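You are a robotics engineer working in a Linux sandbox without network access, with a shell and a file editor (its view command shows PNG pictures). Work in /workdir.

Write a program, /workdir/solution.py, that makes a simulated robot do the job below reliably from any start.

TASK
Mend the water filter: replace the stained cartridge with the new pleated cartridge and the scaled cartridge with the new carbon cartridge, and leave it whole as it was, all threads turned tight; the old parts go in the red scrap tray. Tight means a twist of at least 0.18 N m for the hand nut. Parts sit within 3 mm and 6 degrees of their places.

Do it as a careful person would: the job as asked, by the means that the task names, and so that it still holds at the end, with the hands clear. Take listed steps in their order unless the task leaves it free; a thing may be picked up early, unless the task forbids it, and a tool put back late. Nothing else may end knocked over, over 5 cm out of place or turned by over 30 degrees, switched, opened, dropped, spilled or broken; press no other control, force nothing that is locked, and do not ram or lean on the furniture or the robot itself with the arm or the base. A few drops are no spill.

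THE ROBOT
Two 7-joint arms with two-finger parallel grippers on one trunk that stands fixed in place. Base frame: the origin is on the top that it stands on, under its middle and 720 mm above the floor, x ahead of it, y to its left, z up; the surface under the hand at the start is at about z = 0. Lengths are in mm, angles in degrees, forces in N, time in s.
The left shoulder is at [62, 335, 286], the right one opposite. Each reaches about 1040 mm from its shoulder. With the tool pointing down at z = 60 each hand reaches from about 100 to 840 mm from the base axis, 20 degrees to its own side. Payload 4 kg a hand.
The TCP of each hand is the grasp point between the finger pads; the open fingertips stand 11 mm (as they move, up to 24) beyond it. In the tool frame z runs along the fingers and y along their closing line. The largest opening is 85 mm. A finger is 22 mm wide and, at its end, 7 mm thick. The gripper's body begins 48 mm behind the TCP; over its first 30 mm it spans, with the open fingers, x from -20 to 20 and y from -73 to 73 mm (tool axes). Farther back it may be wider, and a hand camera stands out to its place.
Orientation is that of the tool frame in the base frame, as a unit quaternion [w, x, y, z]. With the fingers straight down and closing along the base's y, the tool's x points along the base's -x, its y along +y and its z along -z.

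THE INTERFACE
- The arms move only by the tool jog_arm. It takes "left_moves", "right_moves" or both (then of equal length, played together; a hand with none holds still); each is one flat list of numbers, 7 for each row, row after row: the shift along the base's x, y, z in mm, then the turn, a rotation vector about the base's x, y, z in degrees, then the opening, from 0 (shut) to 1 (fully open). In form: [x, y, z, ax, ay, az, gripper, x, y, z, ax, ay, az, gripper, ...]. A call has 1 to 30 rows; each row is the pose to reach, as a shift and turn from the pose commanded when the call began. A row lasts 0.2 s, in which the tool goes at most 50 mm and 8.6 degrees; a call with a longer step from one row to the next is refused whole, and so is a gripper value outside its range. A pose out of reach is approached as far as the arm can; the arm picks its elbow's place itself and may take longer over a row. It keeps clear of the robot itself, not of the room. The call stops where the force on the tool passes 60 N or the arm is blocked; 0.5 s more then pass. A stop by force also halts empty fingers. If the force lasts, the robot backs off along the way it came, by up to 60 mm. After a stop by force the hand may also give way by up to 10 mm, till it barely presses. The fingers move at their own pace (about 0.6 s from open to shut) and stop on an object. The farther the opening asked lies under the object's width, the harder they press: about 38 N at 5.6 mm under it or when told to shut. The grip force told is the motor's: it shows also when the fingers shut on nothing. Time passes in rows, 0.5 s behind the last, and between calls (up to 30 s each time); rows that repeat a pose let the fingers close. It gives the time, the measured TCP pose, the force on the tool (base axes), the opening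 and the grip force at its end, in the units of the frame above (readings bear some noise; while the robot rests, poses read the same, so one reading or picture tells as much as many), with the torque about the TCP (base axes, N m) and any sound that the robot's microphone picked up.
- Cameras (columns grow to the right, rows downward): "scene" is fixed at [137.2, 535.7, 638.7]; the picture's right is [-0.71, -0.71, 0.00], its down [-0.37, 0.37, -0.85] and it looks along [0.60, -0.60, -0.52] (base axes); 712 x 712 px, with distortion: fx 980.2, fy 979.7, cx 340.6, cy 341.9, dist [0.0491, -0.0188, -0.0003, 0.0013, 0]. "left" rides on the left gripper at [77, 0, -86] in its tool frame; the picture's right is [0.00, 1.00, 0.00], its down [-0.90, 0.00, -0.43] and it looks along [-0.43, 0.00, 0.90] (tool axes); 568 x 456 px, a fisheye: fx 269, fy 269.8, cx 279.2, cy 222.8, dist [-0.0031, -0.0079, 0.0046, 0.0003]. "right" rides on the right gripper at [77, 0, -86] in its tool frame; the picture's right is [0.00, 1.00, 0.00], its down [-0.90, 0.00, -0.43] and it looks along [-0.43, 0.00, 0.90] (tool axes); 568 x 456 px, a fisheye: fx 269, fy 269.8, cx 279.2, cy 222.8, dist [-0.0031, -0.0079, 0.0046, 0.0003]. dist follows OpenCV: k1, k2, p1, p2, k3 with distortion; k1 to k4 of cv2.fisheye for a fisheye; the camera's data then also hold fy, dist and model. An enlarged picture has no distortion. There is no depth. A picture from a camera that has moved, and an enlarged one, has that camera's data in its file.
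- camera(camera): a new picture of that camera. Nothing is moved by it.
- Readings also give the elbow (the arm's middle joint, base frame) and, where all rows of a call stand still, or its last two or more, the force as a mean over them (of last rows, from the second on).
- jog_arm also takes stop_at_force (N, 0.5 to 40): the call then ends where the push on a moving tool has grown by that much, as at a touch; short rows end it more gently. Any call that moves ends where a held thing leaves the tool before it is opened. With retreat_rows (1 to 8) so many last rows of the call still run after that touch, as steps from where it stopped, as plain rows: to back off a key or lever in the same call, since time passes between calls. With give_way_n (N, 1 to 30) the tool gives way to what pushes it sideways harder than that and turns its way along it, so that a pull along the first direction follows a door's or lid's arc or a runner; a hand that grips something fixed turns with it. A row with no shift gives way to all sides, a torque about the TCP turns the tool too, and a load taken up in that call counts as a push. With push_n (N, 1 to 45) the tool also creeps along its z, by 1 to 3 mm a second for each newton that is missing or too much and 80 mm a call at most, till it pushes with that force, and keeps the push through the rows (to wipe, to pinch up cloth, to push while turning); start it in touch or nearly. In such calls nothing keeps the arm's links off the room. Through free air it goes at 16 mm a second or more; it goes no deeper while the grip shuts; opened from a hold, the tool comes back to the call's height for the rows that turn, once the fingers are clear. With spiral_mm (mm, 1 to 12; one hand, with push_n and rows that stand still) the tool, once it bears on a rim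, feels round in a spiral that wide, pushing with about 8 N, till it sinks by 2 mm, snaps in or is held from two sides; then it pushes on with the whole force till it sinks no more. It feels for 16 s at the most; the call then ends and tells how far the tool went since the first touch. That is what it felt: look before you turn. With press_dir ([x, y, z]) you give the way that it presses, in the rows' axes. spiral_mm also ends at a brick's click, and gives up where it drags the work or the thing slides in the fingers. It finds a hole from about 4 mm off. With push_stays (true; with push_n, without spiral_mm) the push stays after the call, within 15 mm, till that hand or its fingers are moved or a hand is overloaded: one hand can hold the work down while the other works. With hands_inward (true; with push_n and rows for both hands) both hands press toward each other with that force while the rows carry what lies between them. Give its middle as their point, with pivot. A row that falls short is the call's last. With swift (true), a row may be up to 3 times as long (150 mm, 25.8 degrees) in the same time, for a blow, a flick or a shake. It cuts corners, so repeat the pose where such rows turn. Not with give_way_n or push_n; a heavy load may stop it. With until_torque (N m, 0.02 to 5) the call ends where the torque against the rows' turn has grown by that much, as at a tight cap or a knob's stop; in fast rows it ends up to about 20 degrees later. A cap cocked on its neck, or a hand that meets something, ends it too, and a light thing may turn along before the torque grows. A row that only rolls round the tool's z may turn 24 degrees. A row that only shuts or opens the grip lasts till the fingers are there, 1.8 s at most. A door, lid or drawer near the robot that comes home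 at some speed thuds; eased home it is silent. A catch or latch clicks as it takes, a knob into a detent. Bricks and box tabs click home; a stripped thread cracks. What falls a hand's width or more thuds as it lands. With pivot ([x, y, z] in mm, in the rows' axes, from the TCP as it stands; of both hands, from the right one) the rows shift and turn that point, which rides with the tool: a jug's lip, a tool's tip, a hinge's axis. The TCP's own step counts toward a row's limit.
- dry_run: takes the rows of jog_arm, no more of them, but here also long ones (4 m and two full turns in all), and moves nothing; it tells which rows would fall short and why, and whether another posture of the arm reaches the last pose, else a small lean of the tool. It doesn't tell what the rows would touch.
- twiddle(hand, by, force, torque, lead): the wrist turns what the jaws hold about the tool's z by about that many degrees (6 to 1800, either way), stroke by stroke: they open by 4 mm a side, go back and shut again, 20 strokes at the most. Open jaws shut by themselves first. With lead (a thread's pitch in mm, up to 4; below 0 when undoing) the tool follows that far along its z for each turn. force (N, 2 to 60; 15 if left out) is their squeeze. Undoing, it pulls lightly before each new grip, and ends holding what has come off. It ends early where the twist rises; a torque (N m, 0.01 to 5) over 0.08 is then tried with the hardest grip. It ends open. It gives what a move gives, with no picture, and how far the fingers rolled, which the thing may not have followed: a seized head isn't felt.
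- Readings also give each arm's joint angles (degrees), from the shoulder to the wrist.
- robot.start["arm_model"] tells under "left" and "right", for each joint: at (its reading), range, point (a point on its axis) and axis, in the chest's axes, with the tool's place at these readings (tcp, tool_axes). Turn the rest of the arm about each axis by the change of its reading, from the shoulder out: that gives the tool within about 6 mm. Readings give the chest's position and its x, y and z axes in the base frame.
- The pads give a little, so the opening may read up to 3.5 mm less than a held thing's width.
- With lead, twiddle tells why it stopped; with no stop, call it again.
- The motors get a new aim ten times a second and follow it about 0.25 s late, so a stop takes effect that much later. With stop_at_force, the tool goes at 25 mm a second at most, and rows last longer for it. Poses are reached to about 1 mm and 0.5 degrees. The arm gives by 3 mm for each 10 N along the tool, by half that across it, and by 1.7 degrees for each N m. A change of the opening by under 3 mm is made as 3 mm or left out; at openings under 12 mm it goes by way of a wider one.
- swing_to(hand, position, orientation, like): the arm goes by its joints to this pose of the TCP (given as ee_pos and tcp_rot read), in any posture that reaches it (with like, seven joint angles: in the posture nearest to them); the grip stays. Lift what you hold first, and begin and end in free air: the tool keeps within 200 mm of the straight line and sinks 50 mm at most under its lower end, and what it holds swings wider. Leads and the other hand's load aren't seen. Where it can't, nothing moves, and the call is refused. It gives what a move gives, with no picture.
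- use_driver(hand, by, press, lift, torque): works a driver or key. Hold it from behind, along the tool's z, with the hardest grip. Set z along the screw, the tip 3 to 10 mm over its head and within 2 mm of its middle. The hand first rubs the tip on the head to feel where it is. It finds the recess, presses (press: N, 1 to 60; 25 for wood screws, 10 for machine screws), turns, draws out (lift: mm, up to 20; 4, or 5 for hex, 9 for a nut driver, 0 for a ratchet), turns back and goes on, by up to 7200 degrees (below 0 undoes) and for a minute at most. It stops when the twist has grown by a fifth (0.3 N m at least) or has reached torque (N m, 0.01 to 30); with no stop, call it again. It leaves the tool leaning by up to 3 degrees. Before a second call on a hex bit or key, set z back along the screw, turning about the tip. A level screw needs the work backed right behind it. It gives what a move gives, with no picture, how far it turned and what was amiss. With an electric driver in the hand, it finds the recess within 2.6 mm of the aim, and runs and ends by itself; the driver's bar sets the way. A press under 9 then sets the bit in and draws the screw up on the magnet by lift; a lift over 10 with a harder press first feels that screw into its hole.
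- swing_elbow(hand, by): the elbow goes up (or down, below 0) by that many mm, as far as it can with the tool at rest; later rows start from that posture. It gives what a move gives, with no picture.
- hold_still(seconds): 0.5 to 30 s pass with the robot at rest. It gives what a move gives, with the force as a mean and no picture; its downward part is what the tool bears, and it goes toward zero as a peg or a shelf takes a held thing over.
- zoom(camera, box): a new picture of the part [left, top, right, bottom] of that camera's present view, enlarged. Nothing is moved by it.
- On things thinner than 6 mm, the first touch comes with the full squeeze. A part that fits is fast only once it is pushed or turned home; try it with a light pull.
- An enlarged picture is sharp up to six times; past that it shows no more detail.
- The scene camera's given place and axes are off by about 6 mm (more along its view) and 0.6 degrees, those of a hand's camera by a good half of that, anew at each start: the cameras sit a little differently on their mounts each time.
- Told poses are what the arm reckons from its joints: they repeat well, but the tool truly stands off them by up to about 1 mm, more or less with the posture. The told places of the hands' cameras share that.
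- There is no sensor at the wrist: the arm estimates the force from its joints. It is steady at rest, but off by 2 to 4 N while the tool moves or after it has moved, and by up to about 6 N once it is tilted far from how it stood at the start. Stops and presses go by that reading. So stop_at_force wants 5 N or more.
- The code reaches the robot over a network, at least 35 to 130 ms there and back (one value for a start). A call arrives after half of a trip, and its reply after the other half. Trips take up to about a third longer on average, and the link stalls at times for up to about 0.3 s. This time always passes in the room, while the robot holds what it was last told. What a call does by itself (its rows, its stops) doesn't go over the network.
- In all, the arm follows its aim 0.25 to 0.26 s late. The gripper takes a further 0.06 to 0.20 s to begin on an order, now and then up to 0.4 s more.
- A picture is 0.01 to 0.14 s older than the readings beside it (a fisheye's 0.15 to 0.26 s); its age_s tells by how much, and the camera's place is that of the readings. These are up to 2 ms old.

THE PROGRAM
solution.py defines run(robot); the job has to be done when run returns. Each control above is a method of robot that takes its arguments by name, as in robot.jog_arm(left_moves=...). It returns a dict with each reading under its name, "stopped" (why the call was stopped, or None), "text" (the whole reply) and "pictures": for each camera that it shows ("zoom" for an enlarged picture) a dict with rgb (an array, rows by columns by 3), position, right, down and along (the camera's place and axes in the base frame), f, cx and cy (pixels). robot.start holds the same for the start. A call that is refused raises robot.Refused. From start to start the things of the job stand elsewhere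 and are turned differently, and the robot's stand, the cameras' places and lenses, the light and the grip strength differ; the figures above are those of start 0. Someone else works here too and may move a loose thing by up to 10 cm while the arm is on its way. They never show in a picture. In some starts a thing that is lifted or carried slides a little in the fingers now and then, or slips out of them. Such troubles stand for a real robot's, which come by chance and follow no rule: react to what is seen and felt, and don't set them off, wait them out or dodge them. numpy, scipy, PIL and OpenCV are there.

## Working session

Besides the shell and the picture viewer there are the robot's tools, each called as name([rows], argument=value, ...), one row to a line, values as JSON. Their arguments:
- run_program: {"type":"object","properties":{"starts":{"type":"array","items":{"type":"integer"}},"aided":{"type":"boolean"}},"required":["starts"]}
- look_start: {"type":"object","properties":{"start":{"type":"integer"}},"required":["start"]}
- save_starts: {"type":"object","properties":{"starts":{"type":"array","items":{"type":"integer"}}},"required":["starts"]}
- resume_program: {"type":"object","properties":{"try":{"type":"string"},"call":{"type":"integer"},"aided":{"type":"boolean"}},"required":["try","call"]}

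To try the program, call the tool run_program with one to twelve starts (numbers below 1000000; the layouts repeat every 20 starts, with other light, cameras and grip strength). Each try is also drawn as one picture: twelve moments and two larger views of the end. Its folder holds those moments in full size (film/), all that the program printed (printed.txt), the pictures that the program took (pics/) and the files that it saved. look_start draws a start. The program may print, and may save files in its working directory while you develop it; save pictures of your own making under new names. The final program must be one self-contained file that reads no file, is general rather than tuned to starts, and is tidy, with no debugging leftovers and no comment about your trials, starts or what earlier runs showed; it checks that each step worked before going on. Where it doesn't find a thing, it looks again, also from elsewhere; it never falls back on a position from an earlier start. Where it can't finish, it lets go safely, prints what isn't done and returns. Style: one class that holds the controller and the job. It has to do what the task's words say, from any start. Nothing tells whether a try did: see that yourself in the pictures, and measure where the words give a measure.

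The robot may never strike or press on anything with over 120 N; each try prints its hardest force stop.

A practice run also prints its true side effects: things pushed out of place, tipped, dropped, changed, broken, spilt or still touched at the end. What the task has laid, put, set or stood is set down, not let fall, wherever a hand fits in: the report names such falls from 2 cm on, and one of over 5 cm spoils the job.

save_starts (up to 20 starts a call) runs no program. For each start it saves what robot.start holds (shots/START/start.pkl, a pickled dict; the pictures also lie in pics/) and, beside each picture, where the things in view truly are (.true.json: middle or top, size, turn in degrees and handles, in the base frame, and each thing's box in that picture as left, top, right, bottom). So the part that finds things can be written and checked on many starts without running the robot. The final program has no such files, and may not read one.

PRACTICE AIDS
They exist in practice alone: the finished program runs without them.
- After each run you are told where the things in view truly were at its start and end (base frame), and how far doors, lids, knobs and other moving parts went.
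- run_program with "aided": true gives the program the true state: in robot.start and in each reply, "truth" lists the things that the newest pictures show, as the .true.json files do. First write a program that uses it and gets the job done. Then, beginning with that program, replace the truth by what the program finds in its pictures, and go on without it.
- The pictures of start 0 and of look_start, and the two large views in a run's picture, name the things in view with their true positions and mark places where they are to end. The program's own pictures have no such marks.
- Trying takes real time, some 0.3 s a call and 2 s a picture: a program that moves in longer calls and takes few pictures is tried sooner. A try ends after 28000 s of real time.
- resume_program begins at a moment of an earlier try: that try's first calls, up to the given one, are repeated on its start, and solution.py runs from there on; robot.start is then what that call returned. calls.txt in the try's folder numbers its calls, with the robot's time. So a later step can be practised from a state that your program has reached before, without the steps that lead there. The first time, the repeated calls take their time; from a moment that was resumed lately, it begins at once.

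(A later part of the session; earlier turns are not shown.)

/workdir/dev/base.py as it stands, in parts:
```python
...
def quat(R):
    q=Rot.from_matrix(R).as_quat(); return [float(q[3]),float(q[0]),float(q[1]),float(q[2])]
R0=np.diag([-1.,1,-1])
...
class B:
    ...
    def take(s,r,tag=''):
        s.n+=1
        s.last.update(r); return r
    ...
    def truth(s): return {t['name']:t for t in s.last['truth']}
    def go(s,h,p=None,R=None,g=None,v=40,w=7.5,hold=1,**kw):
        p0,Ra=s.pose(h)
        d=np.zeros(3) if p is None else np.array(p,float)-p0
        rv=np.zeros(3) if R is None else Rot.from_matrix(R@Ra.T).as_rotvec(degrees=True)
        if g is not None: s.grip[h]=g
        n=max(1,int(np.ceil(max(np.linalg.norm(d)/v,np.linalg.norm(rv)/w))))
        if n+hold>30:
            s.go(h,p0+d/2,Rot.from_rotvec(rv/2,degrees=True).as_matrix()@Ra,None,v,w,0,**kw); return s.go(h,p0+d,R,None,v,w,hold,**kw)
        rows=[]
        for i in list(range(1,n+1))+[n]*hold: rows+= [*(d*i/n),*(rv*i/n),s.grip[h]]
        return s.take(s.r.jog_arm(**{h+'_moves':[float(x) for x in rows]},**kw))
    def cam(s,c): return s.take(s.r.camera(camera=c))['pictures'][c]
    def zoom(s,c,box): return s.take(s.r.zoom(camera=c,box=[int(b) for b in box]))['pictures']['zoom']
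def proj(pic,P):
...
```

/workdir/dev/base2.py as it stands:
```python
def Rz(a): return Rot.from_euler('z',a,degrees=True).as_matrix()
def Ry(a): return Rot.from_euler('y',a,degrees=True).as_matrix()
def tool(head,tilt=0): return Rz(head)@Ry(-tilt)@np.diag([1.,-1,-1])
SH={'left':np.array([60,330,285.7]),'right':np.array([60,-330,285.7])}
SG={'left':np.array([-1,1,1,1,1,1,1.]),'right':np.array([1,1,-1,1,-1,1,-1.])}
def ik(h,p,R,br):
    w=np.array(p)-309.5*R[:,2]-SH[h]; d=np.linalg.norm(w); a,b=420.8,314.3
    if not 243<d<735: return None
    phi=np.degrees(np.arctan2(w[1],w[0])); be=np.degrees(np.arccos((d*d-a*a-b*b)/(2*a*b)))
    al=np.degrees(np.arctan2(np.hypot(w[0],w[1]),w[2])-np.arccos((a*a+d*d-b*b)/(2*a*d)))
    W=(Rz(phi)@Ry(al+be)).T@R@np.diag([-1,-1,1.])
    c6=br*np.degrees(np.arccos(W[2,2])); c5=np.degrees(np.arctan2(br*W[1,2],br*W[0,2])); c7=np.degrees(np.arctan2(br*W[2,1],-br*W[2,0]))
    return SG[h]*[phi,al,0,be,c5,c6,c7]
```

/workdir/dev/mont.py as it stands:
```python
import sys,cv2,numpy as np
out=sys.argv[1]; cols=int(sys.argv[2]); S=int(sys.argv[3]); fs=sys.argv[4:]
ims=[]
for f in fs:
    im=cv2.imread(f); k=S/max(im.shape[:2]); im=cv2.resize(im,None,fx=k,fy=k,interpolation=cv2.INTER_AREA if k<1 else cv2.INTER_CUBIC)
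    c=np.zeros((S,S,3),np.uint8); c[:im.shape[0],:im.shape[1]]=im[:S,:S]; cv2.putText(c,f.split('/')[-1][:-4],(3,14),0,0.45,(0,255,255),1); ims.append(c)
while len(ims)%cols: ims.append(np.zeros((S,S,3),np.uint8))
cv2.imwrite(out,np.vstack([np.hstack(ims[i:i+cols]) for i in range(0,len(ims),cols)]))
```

resume_program(try="004_start0", call=17, aided=true)

```text
start 0: the program ran to its end; ended at 347 s after 94 calls; force stops 0; side effects: none; picture: runs/005_start0/film.png
truly, at the start (base frame, mm): new pleated cartridge middle [500.0, 25.0, 32.0], turned -177.0 degrees; new carbon cartridge middle [431.0, 6.0, 32.0], turned 45.0 degrees; filter bowl middle [640.0, 15.0, 85.0], turned -180.0 degrees; sealing collar middle [640.0, 15.0, 142.0], turned 180.0 degrees; hand nut middle [640.0, 15.0, 160.0], turned -180.0 degrees; stained cartridge middle [640.0, 15.0, 62.0], turned -180.0 degrees; scaled cartridge middle [640.0, 15.0, 109.0], turned -180.0 degrees; red scrap tray top [830.0, 15.0, 12.0], turned -180.0 degrees
truly, at the end (base frame, mm): new pleated cartridge middle [500.0, 25.0, 31.0], turned -177.0 degrees; new carbon cartridge middle [431.0, 6.0, 31.0], turned 45.0 degrees; filter bowl middle [730.0, -110.0, 63.0], turned 180.0 degrees; sealing collar middle [559.0, -110.0, 15.0], turned -180.0 degrees; hand nut middle [640.0, -110.0, 18.0], turned -9.0 degrees; stained cartridge middle [806.0, 15.0, 36.0], turned 166.0 degrees; scaled cartridge middle [862.0, 15.0, 36.0], turned 166.0 degrees; red scrap tray top [830.0, 15.0, 12.0], turned 180.0 degrees; water filter foot middle [640.0, 15.0, 90.0], turned -180.0 degrees; blue work board middle [640.0, -35.0, 4.0], turned -180.0 degrees; red scrap tray middle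 [830.0, 15.0, 23.0], turned 180.0 degrees; water filter leaflet middle [655.0, -328.0, 133.0], turned 180.0 degrees
42.0, 47.0], 'yaw': -180.0, 'tilt': 1, 'foot_top_z': [179.0, 227.0]}
66  t 317.8 p [855.2, 14.1, 220.8] q [-0.014, 0.938, 0.042, 0.343] F [1.0, 3.9, 0.8] M [-0.53, 0.38, -0.36] op 41.3 37.5 J [16.5, 71.4, -68.5, 32.4, -85.3, -70.3, 123.8] stop None
68 down t 321.5 p [855.7, 14.3, 53.7] q [-0.016, 0.938, 0.042, 0.344] F [0.8, 1.9, 0.9] M [-0.28, 0.45, -0.06] op 41.3 37.9 J [13.8, 82.3, -63.0, 42.3, -76.9, -59.9, 108.8] stop stopped in row 7 (left hand): the force on the tool changed by as much as was asked; the commanded pose now lies on the row's line, as far along as the tool got
     clock: 321.5 | left joints allow a turn about the tool's z of: [60.0, -290.0] | stopped in row 7 (left hand): the force on the tool changed by as much as was asked; the commanded pose now lies on the row's line, as far along as the tool got
      {'name': 'scaled cartridge', 'centre': [862.0, 15.0, 36.0], 'size': [42.0, 42.0, 47.0], 'yaw': 166.0, 'tilt': 0, 'foot_top_z': [12.0, 59.0]}
76 down t 330.7 p [635.4, 13.0, 80.2] q [-0.059, 0.927, 0.161, 0.334] F [3.7, 3.0, 0.7] M [-0.14, 0.64, -0.3] op 64.0 0.1 J [15.4, 68.9, -60.7, 83.4, -78.7, -81.7, 61.7] stop None
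     clock: 330.7 | left joints allow a turn about the tool's z of: [110.0, -250.0]
78 grip stained t 332.4 p [635.4, 13.1, 80.3] q [-0.059, 0.927, 0.161, 0.334] F [3.5, 3.1, 0.7] M [-0.1, 0.57, -0.34] op 41.3 38.1 J [15.4, 68.9, -60.7, 83.4, -78.7, -81.7, 61.7] stop None
81 lift t 336.2 p [634.5, 13.4, 220.6] q [-0.06, 0.925, 0.164, 0.337] F [1.1, 2.2, -1.3] M [-0.17, 0.12, -0.32] op 41.3 37.6 J [14.6, 57.5, -66.8, 77.2, -88.5, -87.9, 74.1] stop None
      {'name': 'stained cartridge', 'centre': [640.0, 15.0, 202.0], 'size': [42.0, 42.0, 47.0], 'yaw': -179.0, 'tilt': 0, 'foot_top_z': [178.0, 226.0]}
88 down t 341.8 p [800.8, 14.2, 54.1] q [-0.015, 0.939, 0.04, 0.342] F [0.9, 2.8, 0.0] M [-0.27, 0.29, -0.24] op 41.3 37.8 J [10.3, 77.9, -61.2, 59.5, -73.8, -62.4, 95.6] stop stopped in row 6 (left hand): the force on the tool changed by as much as was asked; the commanded pose now lies on the row's line, as far along as the tool got
     clock: 341.8 | left joints allow a turn about the tool's z of: [80.0, -320.0] | stopped in row 6 (left hand): the force on the tool changed by as much as was asked; the commanded pose now lies on the row's line, as far along as the tool got
      {'name': 'stained cartridge', 'centre': [806.0, 15.0, 36.0], 'size': [42.0, 42.0, 47.0], 'yaw': 166.0, 'tilt': 0, 'foot_top_z': [12.0, 59.0]}
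```

```bash
cd /workdir; cut -c1-260 runs/005_start0/printed.txt
```

```text
139.6559199449026
1 lift t 237.5 p [640.3, 14.9, 215.5] q [-0.001, 0.345, 0.939, 0.002] F [3.2, 1.1, -1.4] M [-0.17, 0.52, -0.06] op 35.9 38.0 J [35.2, 55.9, 24.5, 35.2, -19.8, 91.5, -161.0] stop None
      {'name': 'hand nut', 'centre': [640.0, 15.0, 201.0], 'size': [36.0, 36.0, 20.0], 'yaw': -9.0, 'tilt': 2, 'foot_top_z': [190.0, 211.0]}
6 down t 242.5 p [640.2, -109.6, 32.6] q [0.001, 0.343, 0.939, 0.0] F [2.8, 1.7, 1.5] M [-0.32, 0.6, -0.11] op 35.9 37.6 J [40.5, 79.6, 30.8, 15.0, -30.3, 87.4, -172.8] stop stopped in row 4 (left hand): the force on the tool changed by as much as was asked; t
     clock: 242.5 | left joints allow a turn about the tool's z of: [350.0, 0.0] | stopped in row 4 (left hand): the force on the tool changed by as much as was asked; the commanded pose now lies on the row's line, as far along as the tool got
7 open t 243.8 p [640.2, -109.5, 32.5] q [0.001, 0.343, 0.939, 0.0] F [2.9, 1.4, 0.9] M [-0.33, 0.62, -0.11] op 55.6 0.1 J [40.5, 79.6, 30.8, 15.0, -30.3, 87.4, -172.8] stop None
      {'name': 'hand nut', 'centre': [640.0, -110.0, 18.0], 'size': [36.0, 36.0, 20.0], 'yaw': -9.0, 'tilt': 0, 'foot_top_z': [8.0, 28.0]}
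16 grip collar t 257.0 p [640.2, 14.2, 162.4] q [0.001, 0.976, -0.217, -0.002] F [0.8, 2.7, 1.7] M [-0.55, 0.1, -0.03] op 39.7 37.4 J [41.4, 59.5, 42.7, 43.2, -35.9, 86.6, 11.4] stop None
19 lift t 259.0 p [640.1, 15.5, 220.2] q [0.001, 0.976, -0.217, -0.002] F [1.6, 2.3, -1.1] M [-0.4, 0.12, -0.17] op 39.7 37.8 J [39.0, 57.7, 42.1, 34.7, -34.8, 95.0, 8.6] stop None
      {'name': 'sealing collar', 'centre': [640.0, 16.0, 200.0], 'size': [40.0, 40.0, 15.0], 'yaw': 180.0, 'tilt': 0, 'foot_top_z': [193.0, 208.0]}
24 down t 265.8 p [559.9, -110.2, 35.2] q [-0.001, 0.977, -0.215, -0.001] F [0.9, 1.0, 1.5] M [-0.03, 0.18, -0.04] op 39.7 37.4 J [45.8, 64.1, 12.3, 49.7, -11.9, 67.3, -10.8] stop stopped in row 6 (left hand): the force on the tool changed by as much as was as
     clock: 265.8 | left joints allow a turn about the tool's z of: [210.0, -40.0] | stopped in row 6 (left hand): the force on the tool changed by as much as was asked; the commanded pose now lies on the row's line, as far along as the tool got
25 open t 267.7 p [559.9, -110.5, 34.4] q [-0.001, 0.977, -0.215, -0.001] F [1.1, 1.2, 1.1] M [-0.1, 0.21, -0.09] op 55.6 0.0 J [45.8, 64.2, 12.3, 49.7, -11.9, 67.2, -10.8] stop None
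      {'name': 'sealing collar', 'centre': [559.0, -110.0, 16.0], 'size': [40.0, 40.0, 15.0], 'yaw': -180.0, 'tilt': 0, 'foot_top_z': [8.0, 23.0]}
30 swing t 281.7 p [634.9, 12.8, 285.8] q [-0.058, 0.926, 0.161, 0.337] F [1.2, 1.1, 0.3] M [-0.12, 0.2, -0.28] op 85.3 0.0 J [41.8, 36.5, -5.2, 72.6, -134.2, -60.8, 95.1] stop None
     [  44.75   36.31    0.     72.54 -137.58  -59.53   96.77] clock: 281.7
36 down t 287.2 p [635.4, 13.6, 123.5] q [-0.06, 0.925, 0.165, 0.337] F [1.4, 3.0, 0.5] M [-0.46, 0.19, -0.14] op 85.3 0.1 J [46.0, 47.7, 2.3, 83.7, -126.0, -43.6, 76.2] stop None
     clock: 287.2 | left joints allow a turn about the tool's z of: [110.0, -70.0]
39 grip bowl t 289.1 p [635.5, 13.6, 123.7] q [-0.061, 0.925, 0.165, 0.337] F [1.9, 3.2, 0.8] M [-0.47, 0.3, -0.18] op 55.9 37.5 J [46.0, 47.7, 2.3, 83.7, -126.0, -43.6, 76.2] stop None
42 lift t 293.2 p [634.9, 13.1, 283.1] q [-0.06, 0.925, 0.165, 0.337] F [2.4, 2.5, -0.3] M [-0.52, 0.45, -0.18] op 55.9 37.8 J [42.0, 36.8, -5.0, 72.6, -134.1, -60.9, 94.5] stop None
      {'name': 'filter bowl', 'centre': [640.0, 15.0, 244.0], 'size': [56.0, 55.0, 109.0], 'yaw': -180.0, 'tilt': 0, 'foot_top_z': [189.0, 298.0]}
47 down t 301.8 p [725.1, -112.3, 101.6] q [-0.061, 0.925, 0.163, 0.337] F [1.7, 2.4, 1.0] M [-0.29, 0.51, -0.26] op 55.9 37.7 J [34.8, 79.3, -60.6, 33.8, -80.1, -81.2, 90.5] stop stopped in row 7 (left hand): the force on the tool changed by as much as was as
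     clock: 301.8 | left joints allow a turn about the tool's z of: [80.0, -260.0] | stopped in row 7 (left hand): the force on the tool changed by as much as was asked; the commanded pose now lies on the row's line, as far along as the tool got
      {'name': 'filter bowl', 'centre': [730.0, -110.0, 63.0], 'size': [56.0, 55.0, 109.0], 'yaw': 180.0, 'tilt': 0, 'foot_top_z': [8.0, 117.0]}
57 down t 311.4 p [635.4, 13.0, 126.4] q [-0.062, 0.925, 0.162, 0.338] F [2.4, 2.7, 1.1] M [-0.26, 0.33, -0.13] op 64.0 0.1 J [15.0, 65.2, -63.3, 82.3, -81.5, -84.3, 65.2] stop None
     clock: 311.4 | left joints allow a turn about the tool's z of: [110.0, -250.0]
58 grip scaled t 312.7 p [635.4, 12.9, 126.5] q [-0.061, 0.925, 0.162, 0.338] F [2.2, 2.5, 1.3] M [-0.24, 0.33, -0.13] op 41.3 37.6 J [15.0, 65.2, -63.3, 82.3, -81.5, -84.3, 65.2] stop None
61 lift t 315.6 p [635.1, 13.8, 221.1] q [-0.059, 0.926, 0.163, 0.334] F [1.3, 3.5, -1.1] M [-0.49, -0.07, -0.48] op 41.3 38.1 J [13.9, 58.3, -68.7, 77.1, -87.5, -88.9, 74.5] stop None
      {'name': 'scaled cartridge', 'centre': [640.0, 16.0, 203.0], 'size': [42.0, 42.0, 47.0], 'yaw': -180.0, 'tilt': 1, 'foot_top_z': [179.0, 227.0]}
66  t 317.8 p [855.2, 14.1, 220.8] q [-0.014, 0.938, 0.042, 0.343] F [1.0, 3.9, 0.8] M [-0.53, 0.38, -0.36] op 41.3 37.5 J [16.5, 71.4, -68.5, 32.4, -85.3, -70.3, 123.8] stop None
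68 down t 321.5 p [855.7, 14.3, 53.7] q [-0.016, 0.938, 0.042, 0.344] F [0.8, 1.9, 0.9] M [-0.28, 0.45, -0.06] op 41.3 37.9 J [13.8, 82.3, -63.0, 42.3, -76.9, -59.9, 108.8] stop stopped in row 7 (left hand): the force on the tool changed by as much as was aske
     clock: 321.5 | left joints allow a turn about the tool's z of: [60.0, -290.0] | stopped in row 7 (left hand): the force on the tool changed by as much as was asked; the commanded pose now lies on the row's line, as far along as the tool got
      {'name': 'scaled cartridge', 'centre': [862.0, 15.0, 36.0], 'size': [42.0, 42.0, 47.0], 'yaw': 166.0, 'tilt': 0, 'foot_top_z': [12.0, 59.0]}
76 down t 330.7 p [635.4, 13.0, 80.2] q [-0.059, 0.927, 0.161, 0.334] F [3.7, 3.0, 0.7] M [-0.14, 0.64, -0.3] op 64.0 0.1 J [15.4, 68.9, -60.7, 83.4, -78.7, -81.7, 61.7] stop None
     clock: 330.7 | left joints allow a turn about the tool's z of: [110.0, -250.0]
78 grip stained t 332.4 p [635.4, 13.1, 80.3] q [-0.059, 0.927, 0.161, 0.334] F [3.5, 3.1, 0.7] M [-0.1, 0.57, -0.34] op 41.3 38.1 J [15.4, 68.9, -60.7, 83.4, -78.7, -81.7, 61.7] stop None
81 lift t 336.2 p [634.5, 13.4, 220.6] q [-0.06, 0.925, 0.164, 0.337] F [1.1, 2.2, -1.3] M [-0.17, 0.12, -0.32] op 41.3 37.6 J [14.6, 57.5, -66.8, 77.2, -88.5, -87.9, 74.1] stop None
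      {'name': 'stained cartridge', 'centre': [640.0, 15.0, 202.0], 'size': [42.0, 42.0, 47.0], 'yaw': -179.0, 'tilt': 0, 'foot_top_z': [178.0, 226.0]}
88 down t 341.8 p [800.8, 14.2, 54.1] q [-0.015, 0.939, 0.04, 0.342] F [0.9, 2.8, 0.0] M [-0.27, 0.29, -0.24] op 41.3 37.8 J [10.3, 77.9, -61.2, 59.5, -73.8, -62.4, 95.6] stop stopped in row 6 (left hand): the force on the tool changed by as much as was asked;
     clock: 341.8 | left joints allow a turn about the tool's z of: [80.0, -320.0] | stopped in row 6 (left hand): the force on the tool changed by as much as was asked; the commanded pose now lies on the row's line, as far along as the tool got
      {'name': 'stained cartridge', 'centre': [806.0, 15.0, 36.0], 'size': [42.0, 42.0, 47.0], 'yaw': 166.0, 'tilt': 0, 'foot_top_z': [12.0, 59.0]}
```

```bash
cd /workdir; ls runs/005_start0/pics/*zoom.png | wc -l; F=$(ls runs/005_start0/pics/*zoom.png); python3 dev/mont.py tmp/a.png 5 380 $F
```

```text
21
```

View /workdir/tmp/a.png

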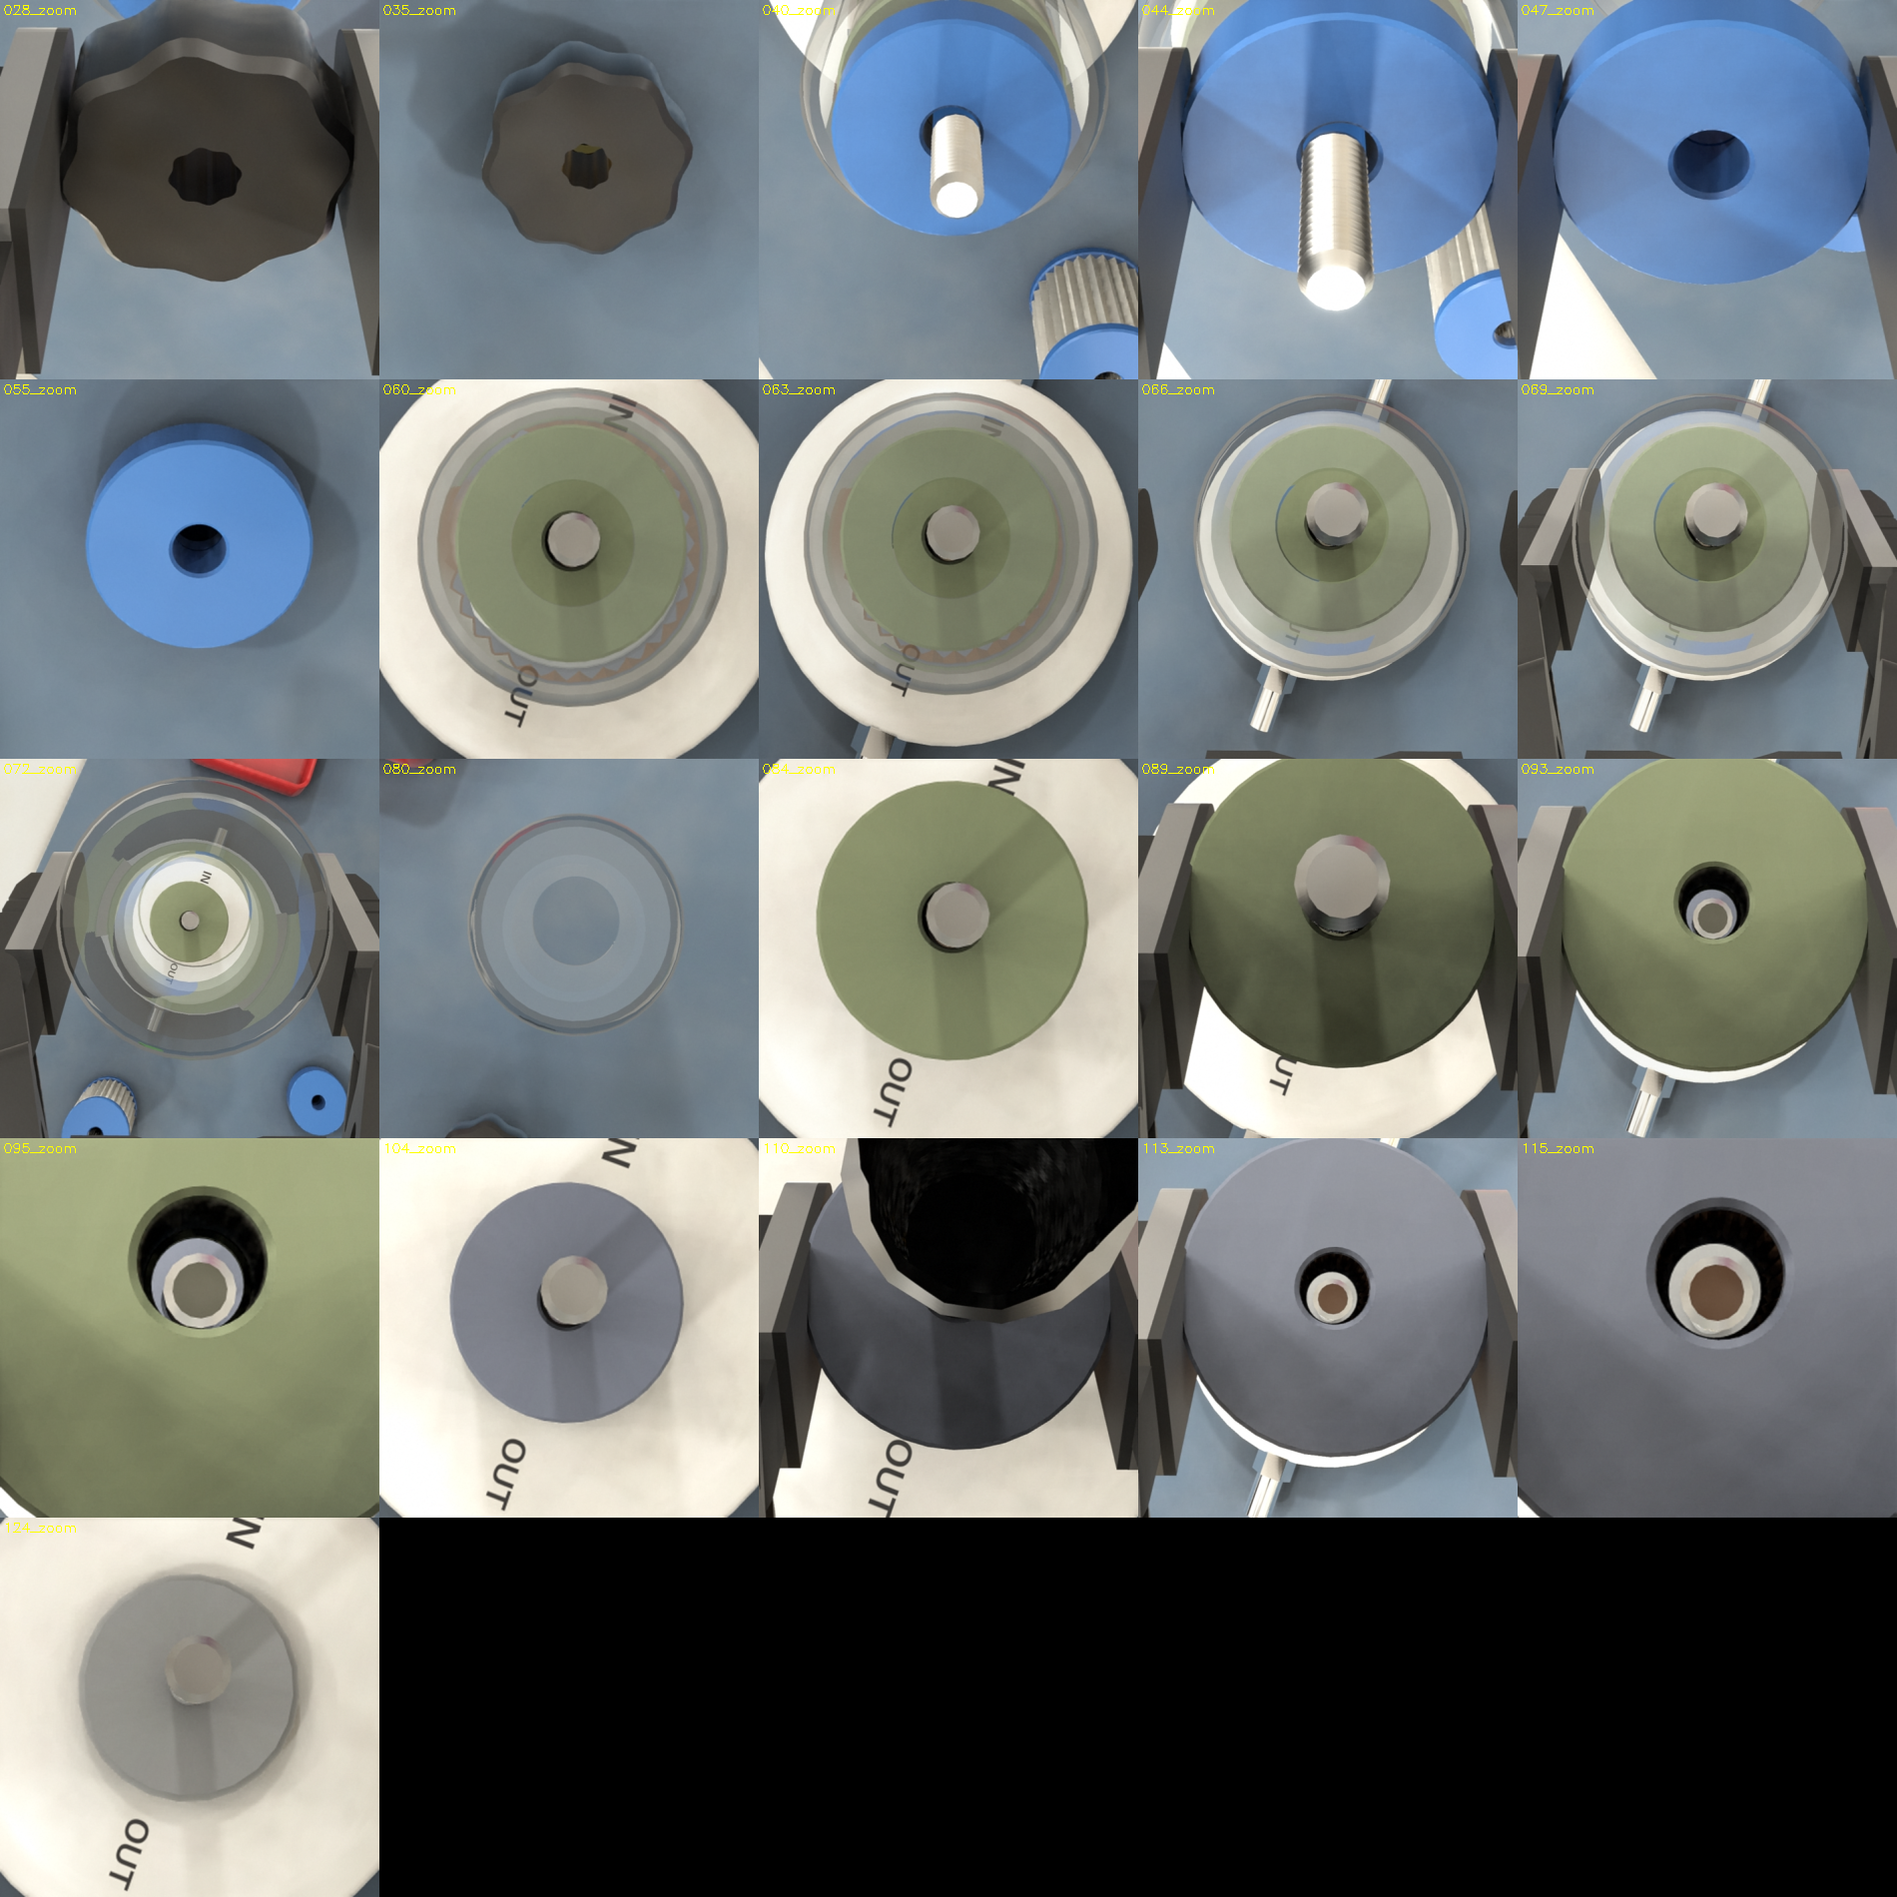

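```bash
cd /workdir; tail -3 runs/005_start0/calls.txt; cat > dev/exp2.py <<'E'
import time
def short(r): return ' | '.join(l[:110] for l in r['text'].split('\n') if not l.startswith(('right','chest','left_','left j')))
def run(robot):
    b=B(robot); h='left'; b.grip[h]=0.75
    def snap(P,half=50):
        p=b.cam(h); u=proj(p,P)[0]; return b.zoom(h,[u[0]-half,u[1]-half,u[0]+half,u[1]+half])
    def tr(*names):
        T=b.truth()
        for n in names: print('     ',T.get(n))
    def at(x,y,z,R): return np.array([x,y,z])-8*R[:,2]
    def show(tag):
        l=b.last; print(b.n,tag,l['clock'],l['left_ee_pos'],l['left_ft_force'],l['left_moment'],l['left_opening'],(l['stopped'] or '')[:90])
    def down(p,f=8):
        r=b.go(h,p,v=5,stop_at_force=f); show('down')
    def swing(p,R,br):
        q=ik(h,p,R,br); r=b.take(robot.swing_to(hand=h,position=[float(v) for v in p],orientation=quat(R),like=[float(v) for v in q])); show('swing')
    R=tool(20,40)
    for (x,y),zs,name in (((500,25),38,'new pleated cartridge'),((431,6),85,'new carbon cartridge')):
        b.go(h,at(x,y,230,R),R,g=0.75); b.go(h,at(x,y,110,R),R); snap([x,y,55]); down(at(x,y,43,R)); snap([x,y,55],70); b.go(h,g=0); show('grip'); snap([x,y,55],70)
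        b.go(h,at(x,y,225,R),R); b.go(h,at(640,15,213,R),R); b.go(h,at(640,15,213,R),R); snap([640,15,225],70); snap([640,15,172],22); tr(name)
        down(at(640,15,170,R)); down(at(640,15,zs+30,R)); b.go(h,g=0.7); tr(name); b.go(h,at(640,15,230,R),R,v=20); snap([640,15,zs+47]); tr(name)
    b.go(h,at(730,-110,230,R),R,g=1); snap([730,-110,117],70); down(at(730,-110,95,R)); snap([730,-110,117],90); b.go(h,g=0); show('grip'); snap([730,-110,117],90)
    b.go(h,at(730,-110,277,R),R); b.go(h,at(640,15,277,R),R); snap([640,15,300],90); down(at(640,15,200,R)); down(at(640,15,110,R)); b.go(h,g=1); b.go(h,at(640,15,270,R),R,v=20); snap([640,15,139]); tr('filter bowl')
    R=tool(-25); swing([600,-50,260],R,1); b.go(h,[559,-110,100],R,g=0.7); down([559,-110,33]); b.go(h,g=0); show('grip'); b.go(h,[559,-110,215],R); b.go(h,[640,15,203],R); b.go(h,[640,15,203],R); snap([640,15,190]); tr('sealing collar')
    down([640,15,152]); b.go(h,g=0.7); b.go(h,[640,15,220],R); snap([640,15,160]); tr('sealing collar')
    b.go(h,[640,-110,220],R); b.go(h,[640,-110,80],R); down([640,-110,32]); b.go(h,g=0); show('grip'); snap([640,-110,28]); b.go(h,[640,-110,215],R); b.go(h,[640,15,202],R); b.go(h,[640,15,202],R); snap([640,15,198]); tr('hand nut')
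    down([640,15,170]); snap([640,15,180]); tr('hand nut')
E
cat dev/base.py dev/base2.py dev/exp2.py > solution.py
```

```text
109 346.5 s jog_arm
110 346.6 s camera
111 346.6 s zoom
```

resume_program(try="005_start0", call=111, aided=true)

```text
start 0: the program crashed; ended at 1088 s after 991 calls; force stops 0; side effects: none; picture: runs/006_start0/film.png
truly, at the start (base frame, mm): new pleated cartridge middle [500.0, 25.0, 32.0], turned -177.0 degrees; new carbon cartridge middle [431.0, 6.0, 32.0], turned 45.0 degrees; filter bowl middle [640.0, 15.0, 85.0], turned -180.0 degrees; sealing collar middle [640.0, 15.0, 142.0], turned 180.0 degrees; hand nut middle [640.0, 15.0, 160.0], turned -180.0 degrees; stained cartridge middle [640.0, 15.0, 62.0], turned -180.0 degrees; scaled cartridge middle [640.0, 15.0, 109.0], turned -180.0 degrees; red scrap tray top [830.0, 15.0, 12.0], turned -180.0 degrees
truly, at the end (base frame, mm): new pleated cartridge middle [500.0, 25.0, 31.0], turned -177.0 degrees; new carbon cartridge middle [431.0, 6.0, 31.0], turned 45.0 degrees; filter bowl middle [730.0, -110.0, 63.0], turned 180.0 degrees; sealing collar middle [559.0, -110.0, 15.0], turned -180.0 degrees; hand nut middle [640.0, -110.0, 18.0], turned -9.0 degrees; stained cartridge middle [806.0, 15.0, 36.0], turned 166.0 degrees; scaled cartridge middle [862.0, 15.0, 36.0], turned 166.0 degrees; red scrap tray top [830.0, 15.0, 12.0], turned 180.0 degrees; water filter foot middle [640.0, 15.0, 90.0], turned -180.0 degrees; blue work board middle [640.0, -35.0, 4.0], turned -180.0 degrees; red scrap tray middle [830.0, 15.0, 23.0], turned 180.0 degrees; water filter leaflet middle [655.0, -328.0, 133.0], turned 180.0 degrees
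5],70); b.go(h,g=0); show('grip'); snap([x,y,55],70)
                                                                             ~~~~^^^^^^^^^^^^^^
  File "solution.py", line 68, in down
    r=b.go(h,p,v=5,stop_at_force=f); show('down')
  File "solution.py", line 28, in go
    s.go(h,p0+d/2,Rot.from_rotvec(rv/2,degrees=True).as_matrix()@Ra,None,v,w,0,**kw); return s.go(h,p0+d,R,None,v,w,hold,**kw)
                                                                                             ~~~~^^^^^^^^^^^^^^^^^^^^^^^^^^^^^
  File "solution.py", line 28, in go
    s.go(h,p0+d/2,Rot.from_rotvec(rv/2,degrees=True).as_matrix()@Ra,None,v,w,0,**kw); return s.go(h,p0+d,R,None,v,w,hold,**kw)
                                                                                             ~~~~^^^^^^^^^^^^^^^^^^^^^^^^^^^^^
  File "solution.py", line 28, in go
    s.go(h,p0+d/2,Rot.from_rotvec(rv/2,degrees=True).as_matrix()@Ra,None,v,w,0,**kw); return s.go(h,p0+d,R,None,v,w,hold,**kw)
                                                                                             ~~~~^^^^^^^^^^^^^^^^^^^^^^^^^^^^^
  [Previous line repeated 985 more times]
  File "solution.py", line 31, in go
    return s.take(s.r.jog_arm(**{h+'_moves':[float(x) for x in rows]},**kw))
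                  ~~~~~~~~~~~^^^^^^^^^^^^^^^^^^^^^^^^^^^^^^^^^^^^^^^^^^^^^^
    ~~~~~~~~~^^^^^^^^^^^^^^^^^^^^^^^^^^^^^^^^^^^^^^^^^^^^^^^^^^^^^^^^^^^^^^^^^^^^^^^^^^^^^^^^^^^^
    for chunk in iterable:
                 ^^^^^^^^
    yield from _iterencode_dict(o, _current_indent_level)
    yield from chunks
    yield from chunks
    yield buf + _floatstr(value)
                ~~~~~~~~~^^^^^^^
RecursionError: maximum recursion depth exceeded
```

```bash
cd /workdir; tail -3 runs/006_start0/calls.txt; python3 dev/mont.py tmp/a.png 5 380 $(ls runs/006_start0/pics/*zoom.png)
```

```text
1100 1086.6 s jog_arm
1101 1087.3 s jog_arm
1102 1088.1 s jog_arm
```

View /workdir/tmp/a.png

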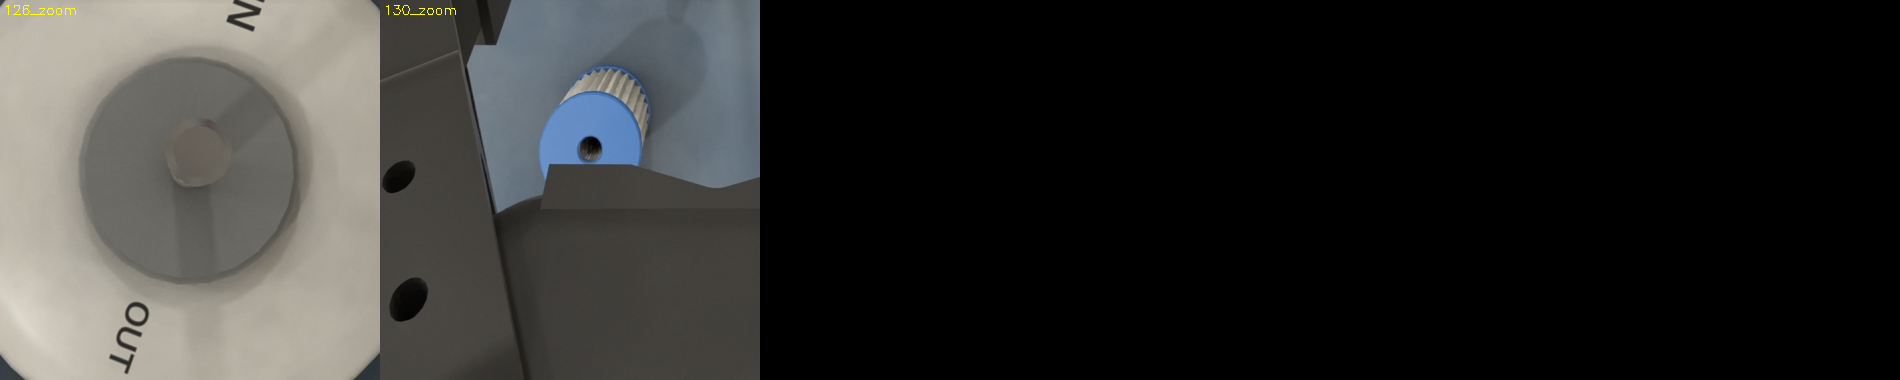

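```bash
cd /workdir; head -c 600 runs/006_start0/printed.txt; sed -n 110,120p runs/006_start0/calls.txt; cat runs/006_start0/pics/130_zoom.json; ls runs/006_start0/film
```

```text
Traceback (most recent call last):
  File "solution.py", line 73, in run
    b.go(h,at(x,y,230,R),R,g=0.75); b.go(h,at(x,y,110,R),R); snap([x,y,55]); down(at(x,y,43,R)); snap([x,y,55],70); b.go(h,g=0); show('grip'); snap([x,y,55],70)
                                                                             ~~~~^^^^^^^^^^^^^^
  File "solution.py", line 68, in down
    r=b.go(h,p110 346.6 s camera
111 346.6 s zoom
112 347.4 s jog_arm
113 348.1 s jog_arm
114 348.2 s camera
115 348.3 s zoom
116 349.0 s jog_arm
117 349.8 s jog_arm
118 350.5 s jog_arm
119 351.3 s jog_arm
120 352.0 s jog_arm
{"position": [612.8, 16.9, 352.1], "right": [0.3462, -0.9382, -0.0013], "down": [-0.9075, -0.3345, -0.2539], "along": [0.2378, 0.089, -0.9672], "f": 933.1, "cx": 480.9, "cy": -392.2, "age_s": 0.158}00_78s.png
01_236s.png
02_282s.png
03_332s.png
04_389s.png
05_455s.png
06_504s.png
07_590s.png
08_689s.png
09_804s.png
10_939s.png
11_1088s.png
```

```bash
cd /workdir; cat dev/base.py dev/base2.py - > solution.py <<'E'
def short(r): return ' | '.join(l[:400] for l in r['text'].split('\n') if not l.startswith(('right','chest','left_')))
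def run(robot):
    b=B(robot); h='left'; b.grip[h]=0.75; b.show(h); print(b.last['left_elbow'])
    R=tool(20,40)
    print(robot.dry_run(left_moves=[-140,10,0,0,0,0,0.75])['text'])
    r=b.go(h,np.array([500,25,230])-8*R[:,2],R); b.show(h); print(short(r)); b.cam('scene')
E
```

```text
(no output)
```

resume_program(try="005_start0", call=111, aided=true)

```text
start 0: the program ran to its end; ended at 348 s after 3 calls; force stops 0; side effects: none; picture: runs/007_start0/film.png
truly, at the start (base frame, mm): new pleated cartridge middle [500.0, 25.0, 32.0], turned -177.0 degrees; new carbon cartridge middle [431.0, 6.0, 32.0], turned 45.0 degrees; filter bowl middle [640.0, 15.0, 85.0], turned -180.0 degrees; sealing collar middle [640.0, 15.0, 142.0], turned 180.0 degrees; hand nut middle [640.0, 15.0, 160.0], turned -180.0 degrees; stained cartridge middle [640.0, 15.0, 62.0], turned -180.0 degrees; scaled cartridge middle [640.0, 15.0, 109.0], turned -180.0 degrees; red scrap tray top [830.0, 15.0, 12.0], turned -180.0 degrees
truly, at the end (base frame, mm): new pleated cartridge middle [500.0, 25.0, 31.0], turned -177.0 degrees; new carbon cartridge middle [431.0, 6.0, 31.0], turned 45.0 degrees; filter bowl middle [730.0, -110.0, 63.0], turned 180.0 degrees; sealing collar middle [559.0, -110.0, 15.0], turned -180.0 degrees; hand nut middle [640.0, -110.0, 18.0], turned -9.0 degrees; stained cartridge middle [806.0, 15.0, 36.0], turned 166.0 degrees; scaled cartridge middle [862.0, 15.0, 36.0], turned 166.0 degrees; red scrap tray top [830.0, 15.0, 12.0], turned 180.0 degrees; water filter foot middle [640.0, 15.0, 90.0], turned -180.0 degrees; blue work board middle [640.0, -35.0, 4.0], turned -180.0 degrees; red scrap tray middle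 [830.0, 15.0, 23.0], turned 180.0 degrees; water filter leaflet middle [655.0, -328.0, 133.0], turned 180.0 degrees
0  t 346.6 p [635.4, 14.2, 236.4] q [-0.061, 0.924, 0.166, 0.339] F [1.5, 1.8, 1.1] M [-0.23, 0.24, -0.19] op 64.0 0.1 J [14.8, 56.2, -67.0, 76.0, -89.4, -88.6, 75.5] stop None
[397.0, 250.9, 524.1]
left hand would fall short: row 1 (row 1: the arm would meet the other arm; short by 114.0 mm and 0.0 degrees; no clear posture reaches the last pose from here; it does with the tool turned by [5.0, -14.0, 0.0] degrees about the base axes)
1  t 347.4 p [609.2, 15.6, 236.6] q [-0.061, 0.924, 0.165, 0.34] F [1.9, 2.7, 0.8] M [-0.49, 0.35, -0.02] op 64.0 0.0 J [14.7, 54.5, -67.4, 80.7, -90.7, -89.3, 71.5] stop None
clock: 347.4 | left hand out of reach, approached as far as the arm can: row 1 (row 1: the arm would meet the other arm; short by 9.0 mm and 0.0 degrees) | left joints allow a turn about the tool's z of: [100.0, -240.0]
```

```bash
cd /workdir; python3 - <<'E'
s=open('dev/base.py').read()
a=s.index("        if n+hold>30:"); b=s.index("        rows=[]")
s=s[:a]+"        n=min(n,30-hold)\n"+s[b:]
s=s.replace("        return s.take(s.r.jog_arm(**{h+'_moves':[float(x) for x in rows]},**kw))","        r=s.take(s.r.jog_arm(**{h+'_moves':[float(x) for x in rows]},**kw))\n        if 'out of reach' in r['text']: raise RuntimeError(r['text'])\n        return r")
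open('dev/base.py','w').write(s)
s=open('dev/exp2.py').read()
s=s.replace("    R=tool(20,40)\n","    R=tool(20,40); b.go('right',[240,-300,650],R0); b.show('right'); b.cam('right')\n")
s=s.replace("snap([x,y,55]); down(at(x,y,43,R)); snap([x,y,55],70); b.go(h,g=0)","snap([x,y,55]); down(at(x,y,43,R)); b.go(h,g=0)")
open('dev/exp2.py','w').write(s)
E
cat dev/base.py dev/base2.py dev/exp2.py > solution.py
```

```text
(no output)
```

resume_program(try="005_start0", call=111, aided=true)

```text
start 0: the program crashed; ended at 349 s after 1 calls; force stops 0; side effects: none; picture: runs/008_start0/film.png
truly, at the start (base frame, mm): new pleated cartridge middle [500.0, 25.0, 32.0], turned -177.0 degrees; new carbon cartridge middle [431.0, 6.0, 32.0], turned 45.0 degrees; filter bowl middle [640.0, 15.0, 85.0], turned -180.0 degrees; sealing collar middle [640.0, 15.0, 142.0], turned 180.0 degrees; hand nut middle [640.0, 15.0, 160.0], turned -180.0 degrees; stained cartridge middle [640.0, 15.0, 62.0], turned -180.0 degrees; scaled cartridge middle [640.0, 15.0, 109.0], turned -180.0 degrees; red scrap tray top [830.0, 15.0, 12.0], turned -180.0 degrees
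truly, at the end (base frame, mm): new pleated cartridge middle [500.0, 25.0, 31.0], turned -177.0 degrees; new carbon cartridge middle [431.0, 6.0, 31.0], turned 45.0 degrees; filter bowl middle [730.0, -110.0, 63.0], turned 180.0 degrees; sealing collar middle [559.0, -110.0, 15.0], turned -180.0 degrees; hand nut middle [640.0, -110.0, 18.0], turned -9.0 degrees; stained cartridge middle [806.0, 15.0, 36.0], turned 166.0 degrees; scaled cartridge middle [862.0, 15.0, 36.0], turned 166.0 degrees; red scrap tray top [830.0, 15.0, 12.0], turned 180.0 degrees; water filter foot middle [640.0, 15.0, 90.0], turned -180.0 degrees; blue work board middle [640.0, -35.0, 4.0], turned -180.0 degrees; red scrap tray middle [830.0, 15.0, 23.0], turned 180.0 degrees; water filter leaflet middle [655.0, -328.0, 133.0], turned 180.0 degrees
Traceback (most recent call last):
  File "solution.py", line 72, in run
    R=tool(20,40); b.go('right',[240,-300,650],R0); b.show('right'); b.cam('right')
                   ~~~~^^^^^^^^^^^^^^^^^^^^^^^^^^^
  File "solution.py", line 31, in go
    if 'out of reach' in r['text']: raise RuntimeError(r['text'])
                                    ^^^^^^^^^^^^^^^^^^^^^^^^^^^^^
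RuntimeError: clock: 348.8
left_ee_pos: [635.5, 14.2, 236.3]
left_tcp_rot: [-0.061, 0.924, 0.165, 0.338]
left_ft_force: [1.6, 1.5, 0.9]
left_moment: [-0.19, 0.19, -0.16]
left_opening: 64.0
left_grasp_force: 0.0
left_joint angles: [14.8, 56.3, -67.0, 75.9, -89.4, -88.6, 75.6]
left_elbow: [398.0, 251.1, 524.1]
right_ee_pos: [289.7, -225.5, 542.2]
right_tcp_rot: [0.0, 0.0, 1.0, 0.0]
right_ft_force: [1.3, -0.9, -1.9]
right_moment: [0.03, 0.24, 0.04]
right_opening: 85.3
right_grasp_force: 0.0
right_joint angles: [13.9, -3.4, -9.0, 65.7, -0.6, 117.7, 156.8]
right_elbow: [35.9, -341.1, 706.1]
right hand out of reach, approached as far as the arm can: row 6 (row 6: joint 6 at its end (1 is at the shoulder); short by 32.0 mm and 0.0 degrees)
right joints allow a turn about the tool's z of: [330.0, -20.0]
chest position: [-0.0, -0.1, 285.6]
chest axes: [[1.0, 0.0, 0.0], [0.0, 1.0, 0.0], [0.0, 0.0, 1.0]]
```

```bash
cd /workdir; cut -c1-200 runs/008_start0/printed.txt; tail -3 runs/008_start0/calls.txt; python3 dev/mont.py tmp/a.png 6 320 $(ls runs/008_start0/pics/*zoom.png)
```

```text
Traceback (most recent call last):
  File "solution.py", line 72, in run
    R=tool(20,40); b.go('right',[240,-300,650],R0); b.show('right'); b.cam('right')
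                   ~~~~^^^^^^^^^^^^^^^^^^^^^^^^^^^
  File "solution.py", line 31, in go
    if 'out of reach' in r['text']: raise RuntimeError(r['text'])
                                    ^^^^^^^^^^^^^^^^^^^^^^^^^^^^^
RuntimeError: clock: 348.8
left_ee_pos: [635.5, 14.2, 236.3]
left_tcp_rot: [-0.061, 0.924, 0.165, 0.338]
left_ft_force: [1.6, 1.5, 0.9]
left_moment: [-0.19, 0.19, -0.16]
left_opening: 64.0
left_grasp_force: 0.0
left_joint angles: [14.8, 56.3, -67.0, 75.9, -89.4, -88.6, 75.6]
left_elbow: [398.0, 251.1, 524.1]
right_ee_pos: [289.7, -225.5, 542.2]
right_tcp_rot: [0.0, 0.0, 1.0, 0.0]
right_ft_force: [1.3, -0.9, -1.9]
right_moment: [0.03, 0.24, 0.04]
right_opening: 85.3
right_grasp_force: 0.0
right_joint angles: [13.9, -3.4, -9.0, 65.7, -0.6, 117.7, 156.8]
right_elbow: [35.9, -341.1, 706.1]
right hand out of reach, approached as far as the arm can: row 6 (row 6: joint 6 at its end (1 is at the shoulder); short by 32.0 mm and 0.0 degrees)
right joints allow a turn about the tool's z of: [330.0, -20.0]
chest position: [-0.0, -0.1, 285.6]
chest axes: [[1.0, 0.0, 0.0], [0.0, 1.0, 0.0], [0.0, 0.0, 1.0]]
110 346.6 s camera
111 346.6 s zoom
112 348.8 s jog_arm
```

View /workdir/tmp/a.png

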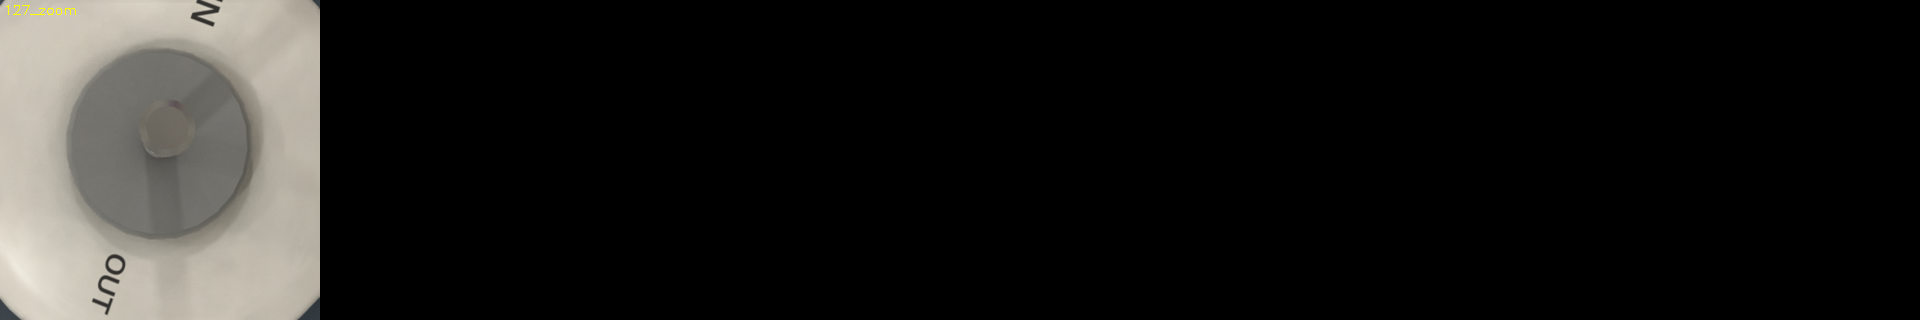

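```bash
cd /workdir; sed -i "s/b.go('right',\[240,-300,650\],R0)/b.go('right',[440,-310,690],orient(0,45))/" dev/exp2.py
cat dev/base.py dev/base2.py dev/exp2.py > solution.py
```

```text
(no output)
```

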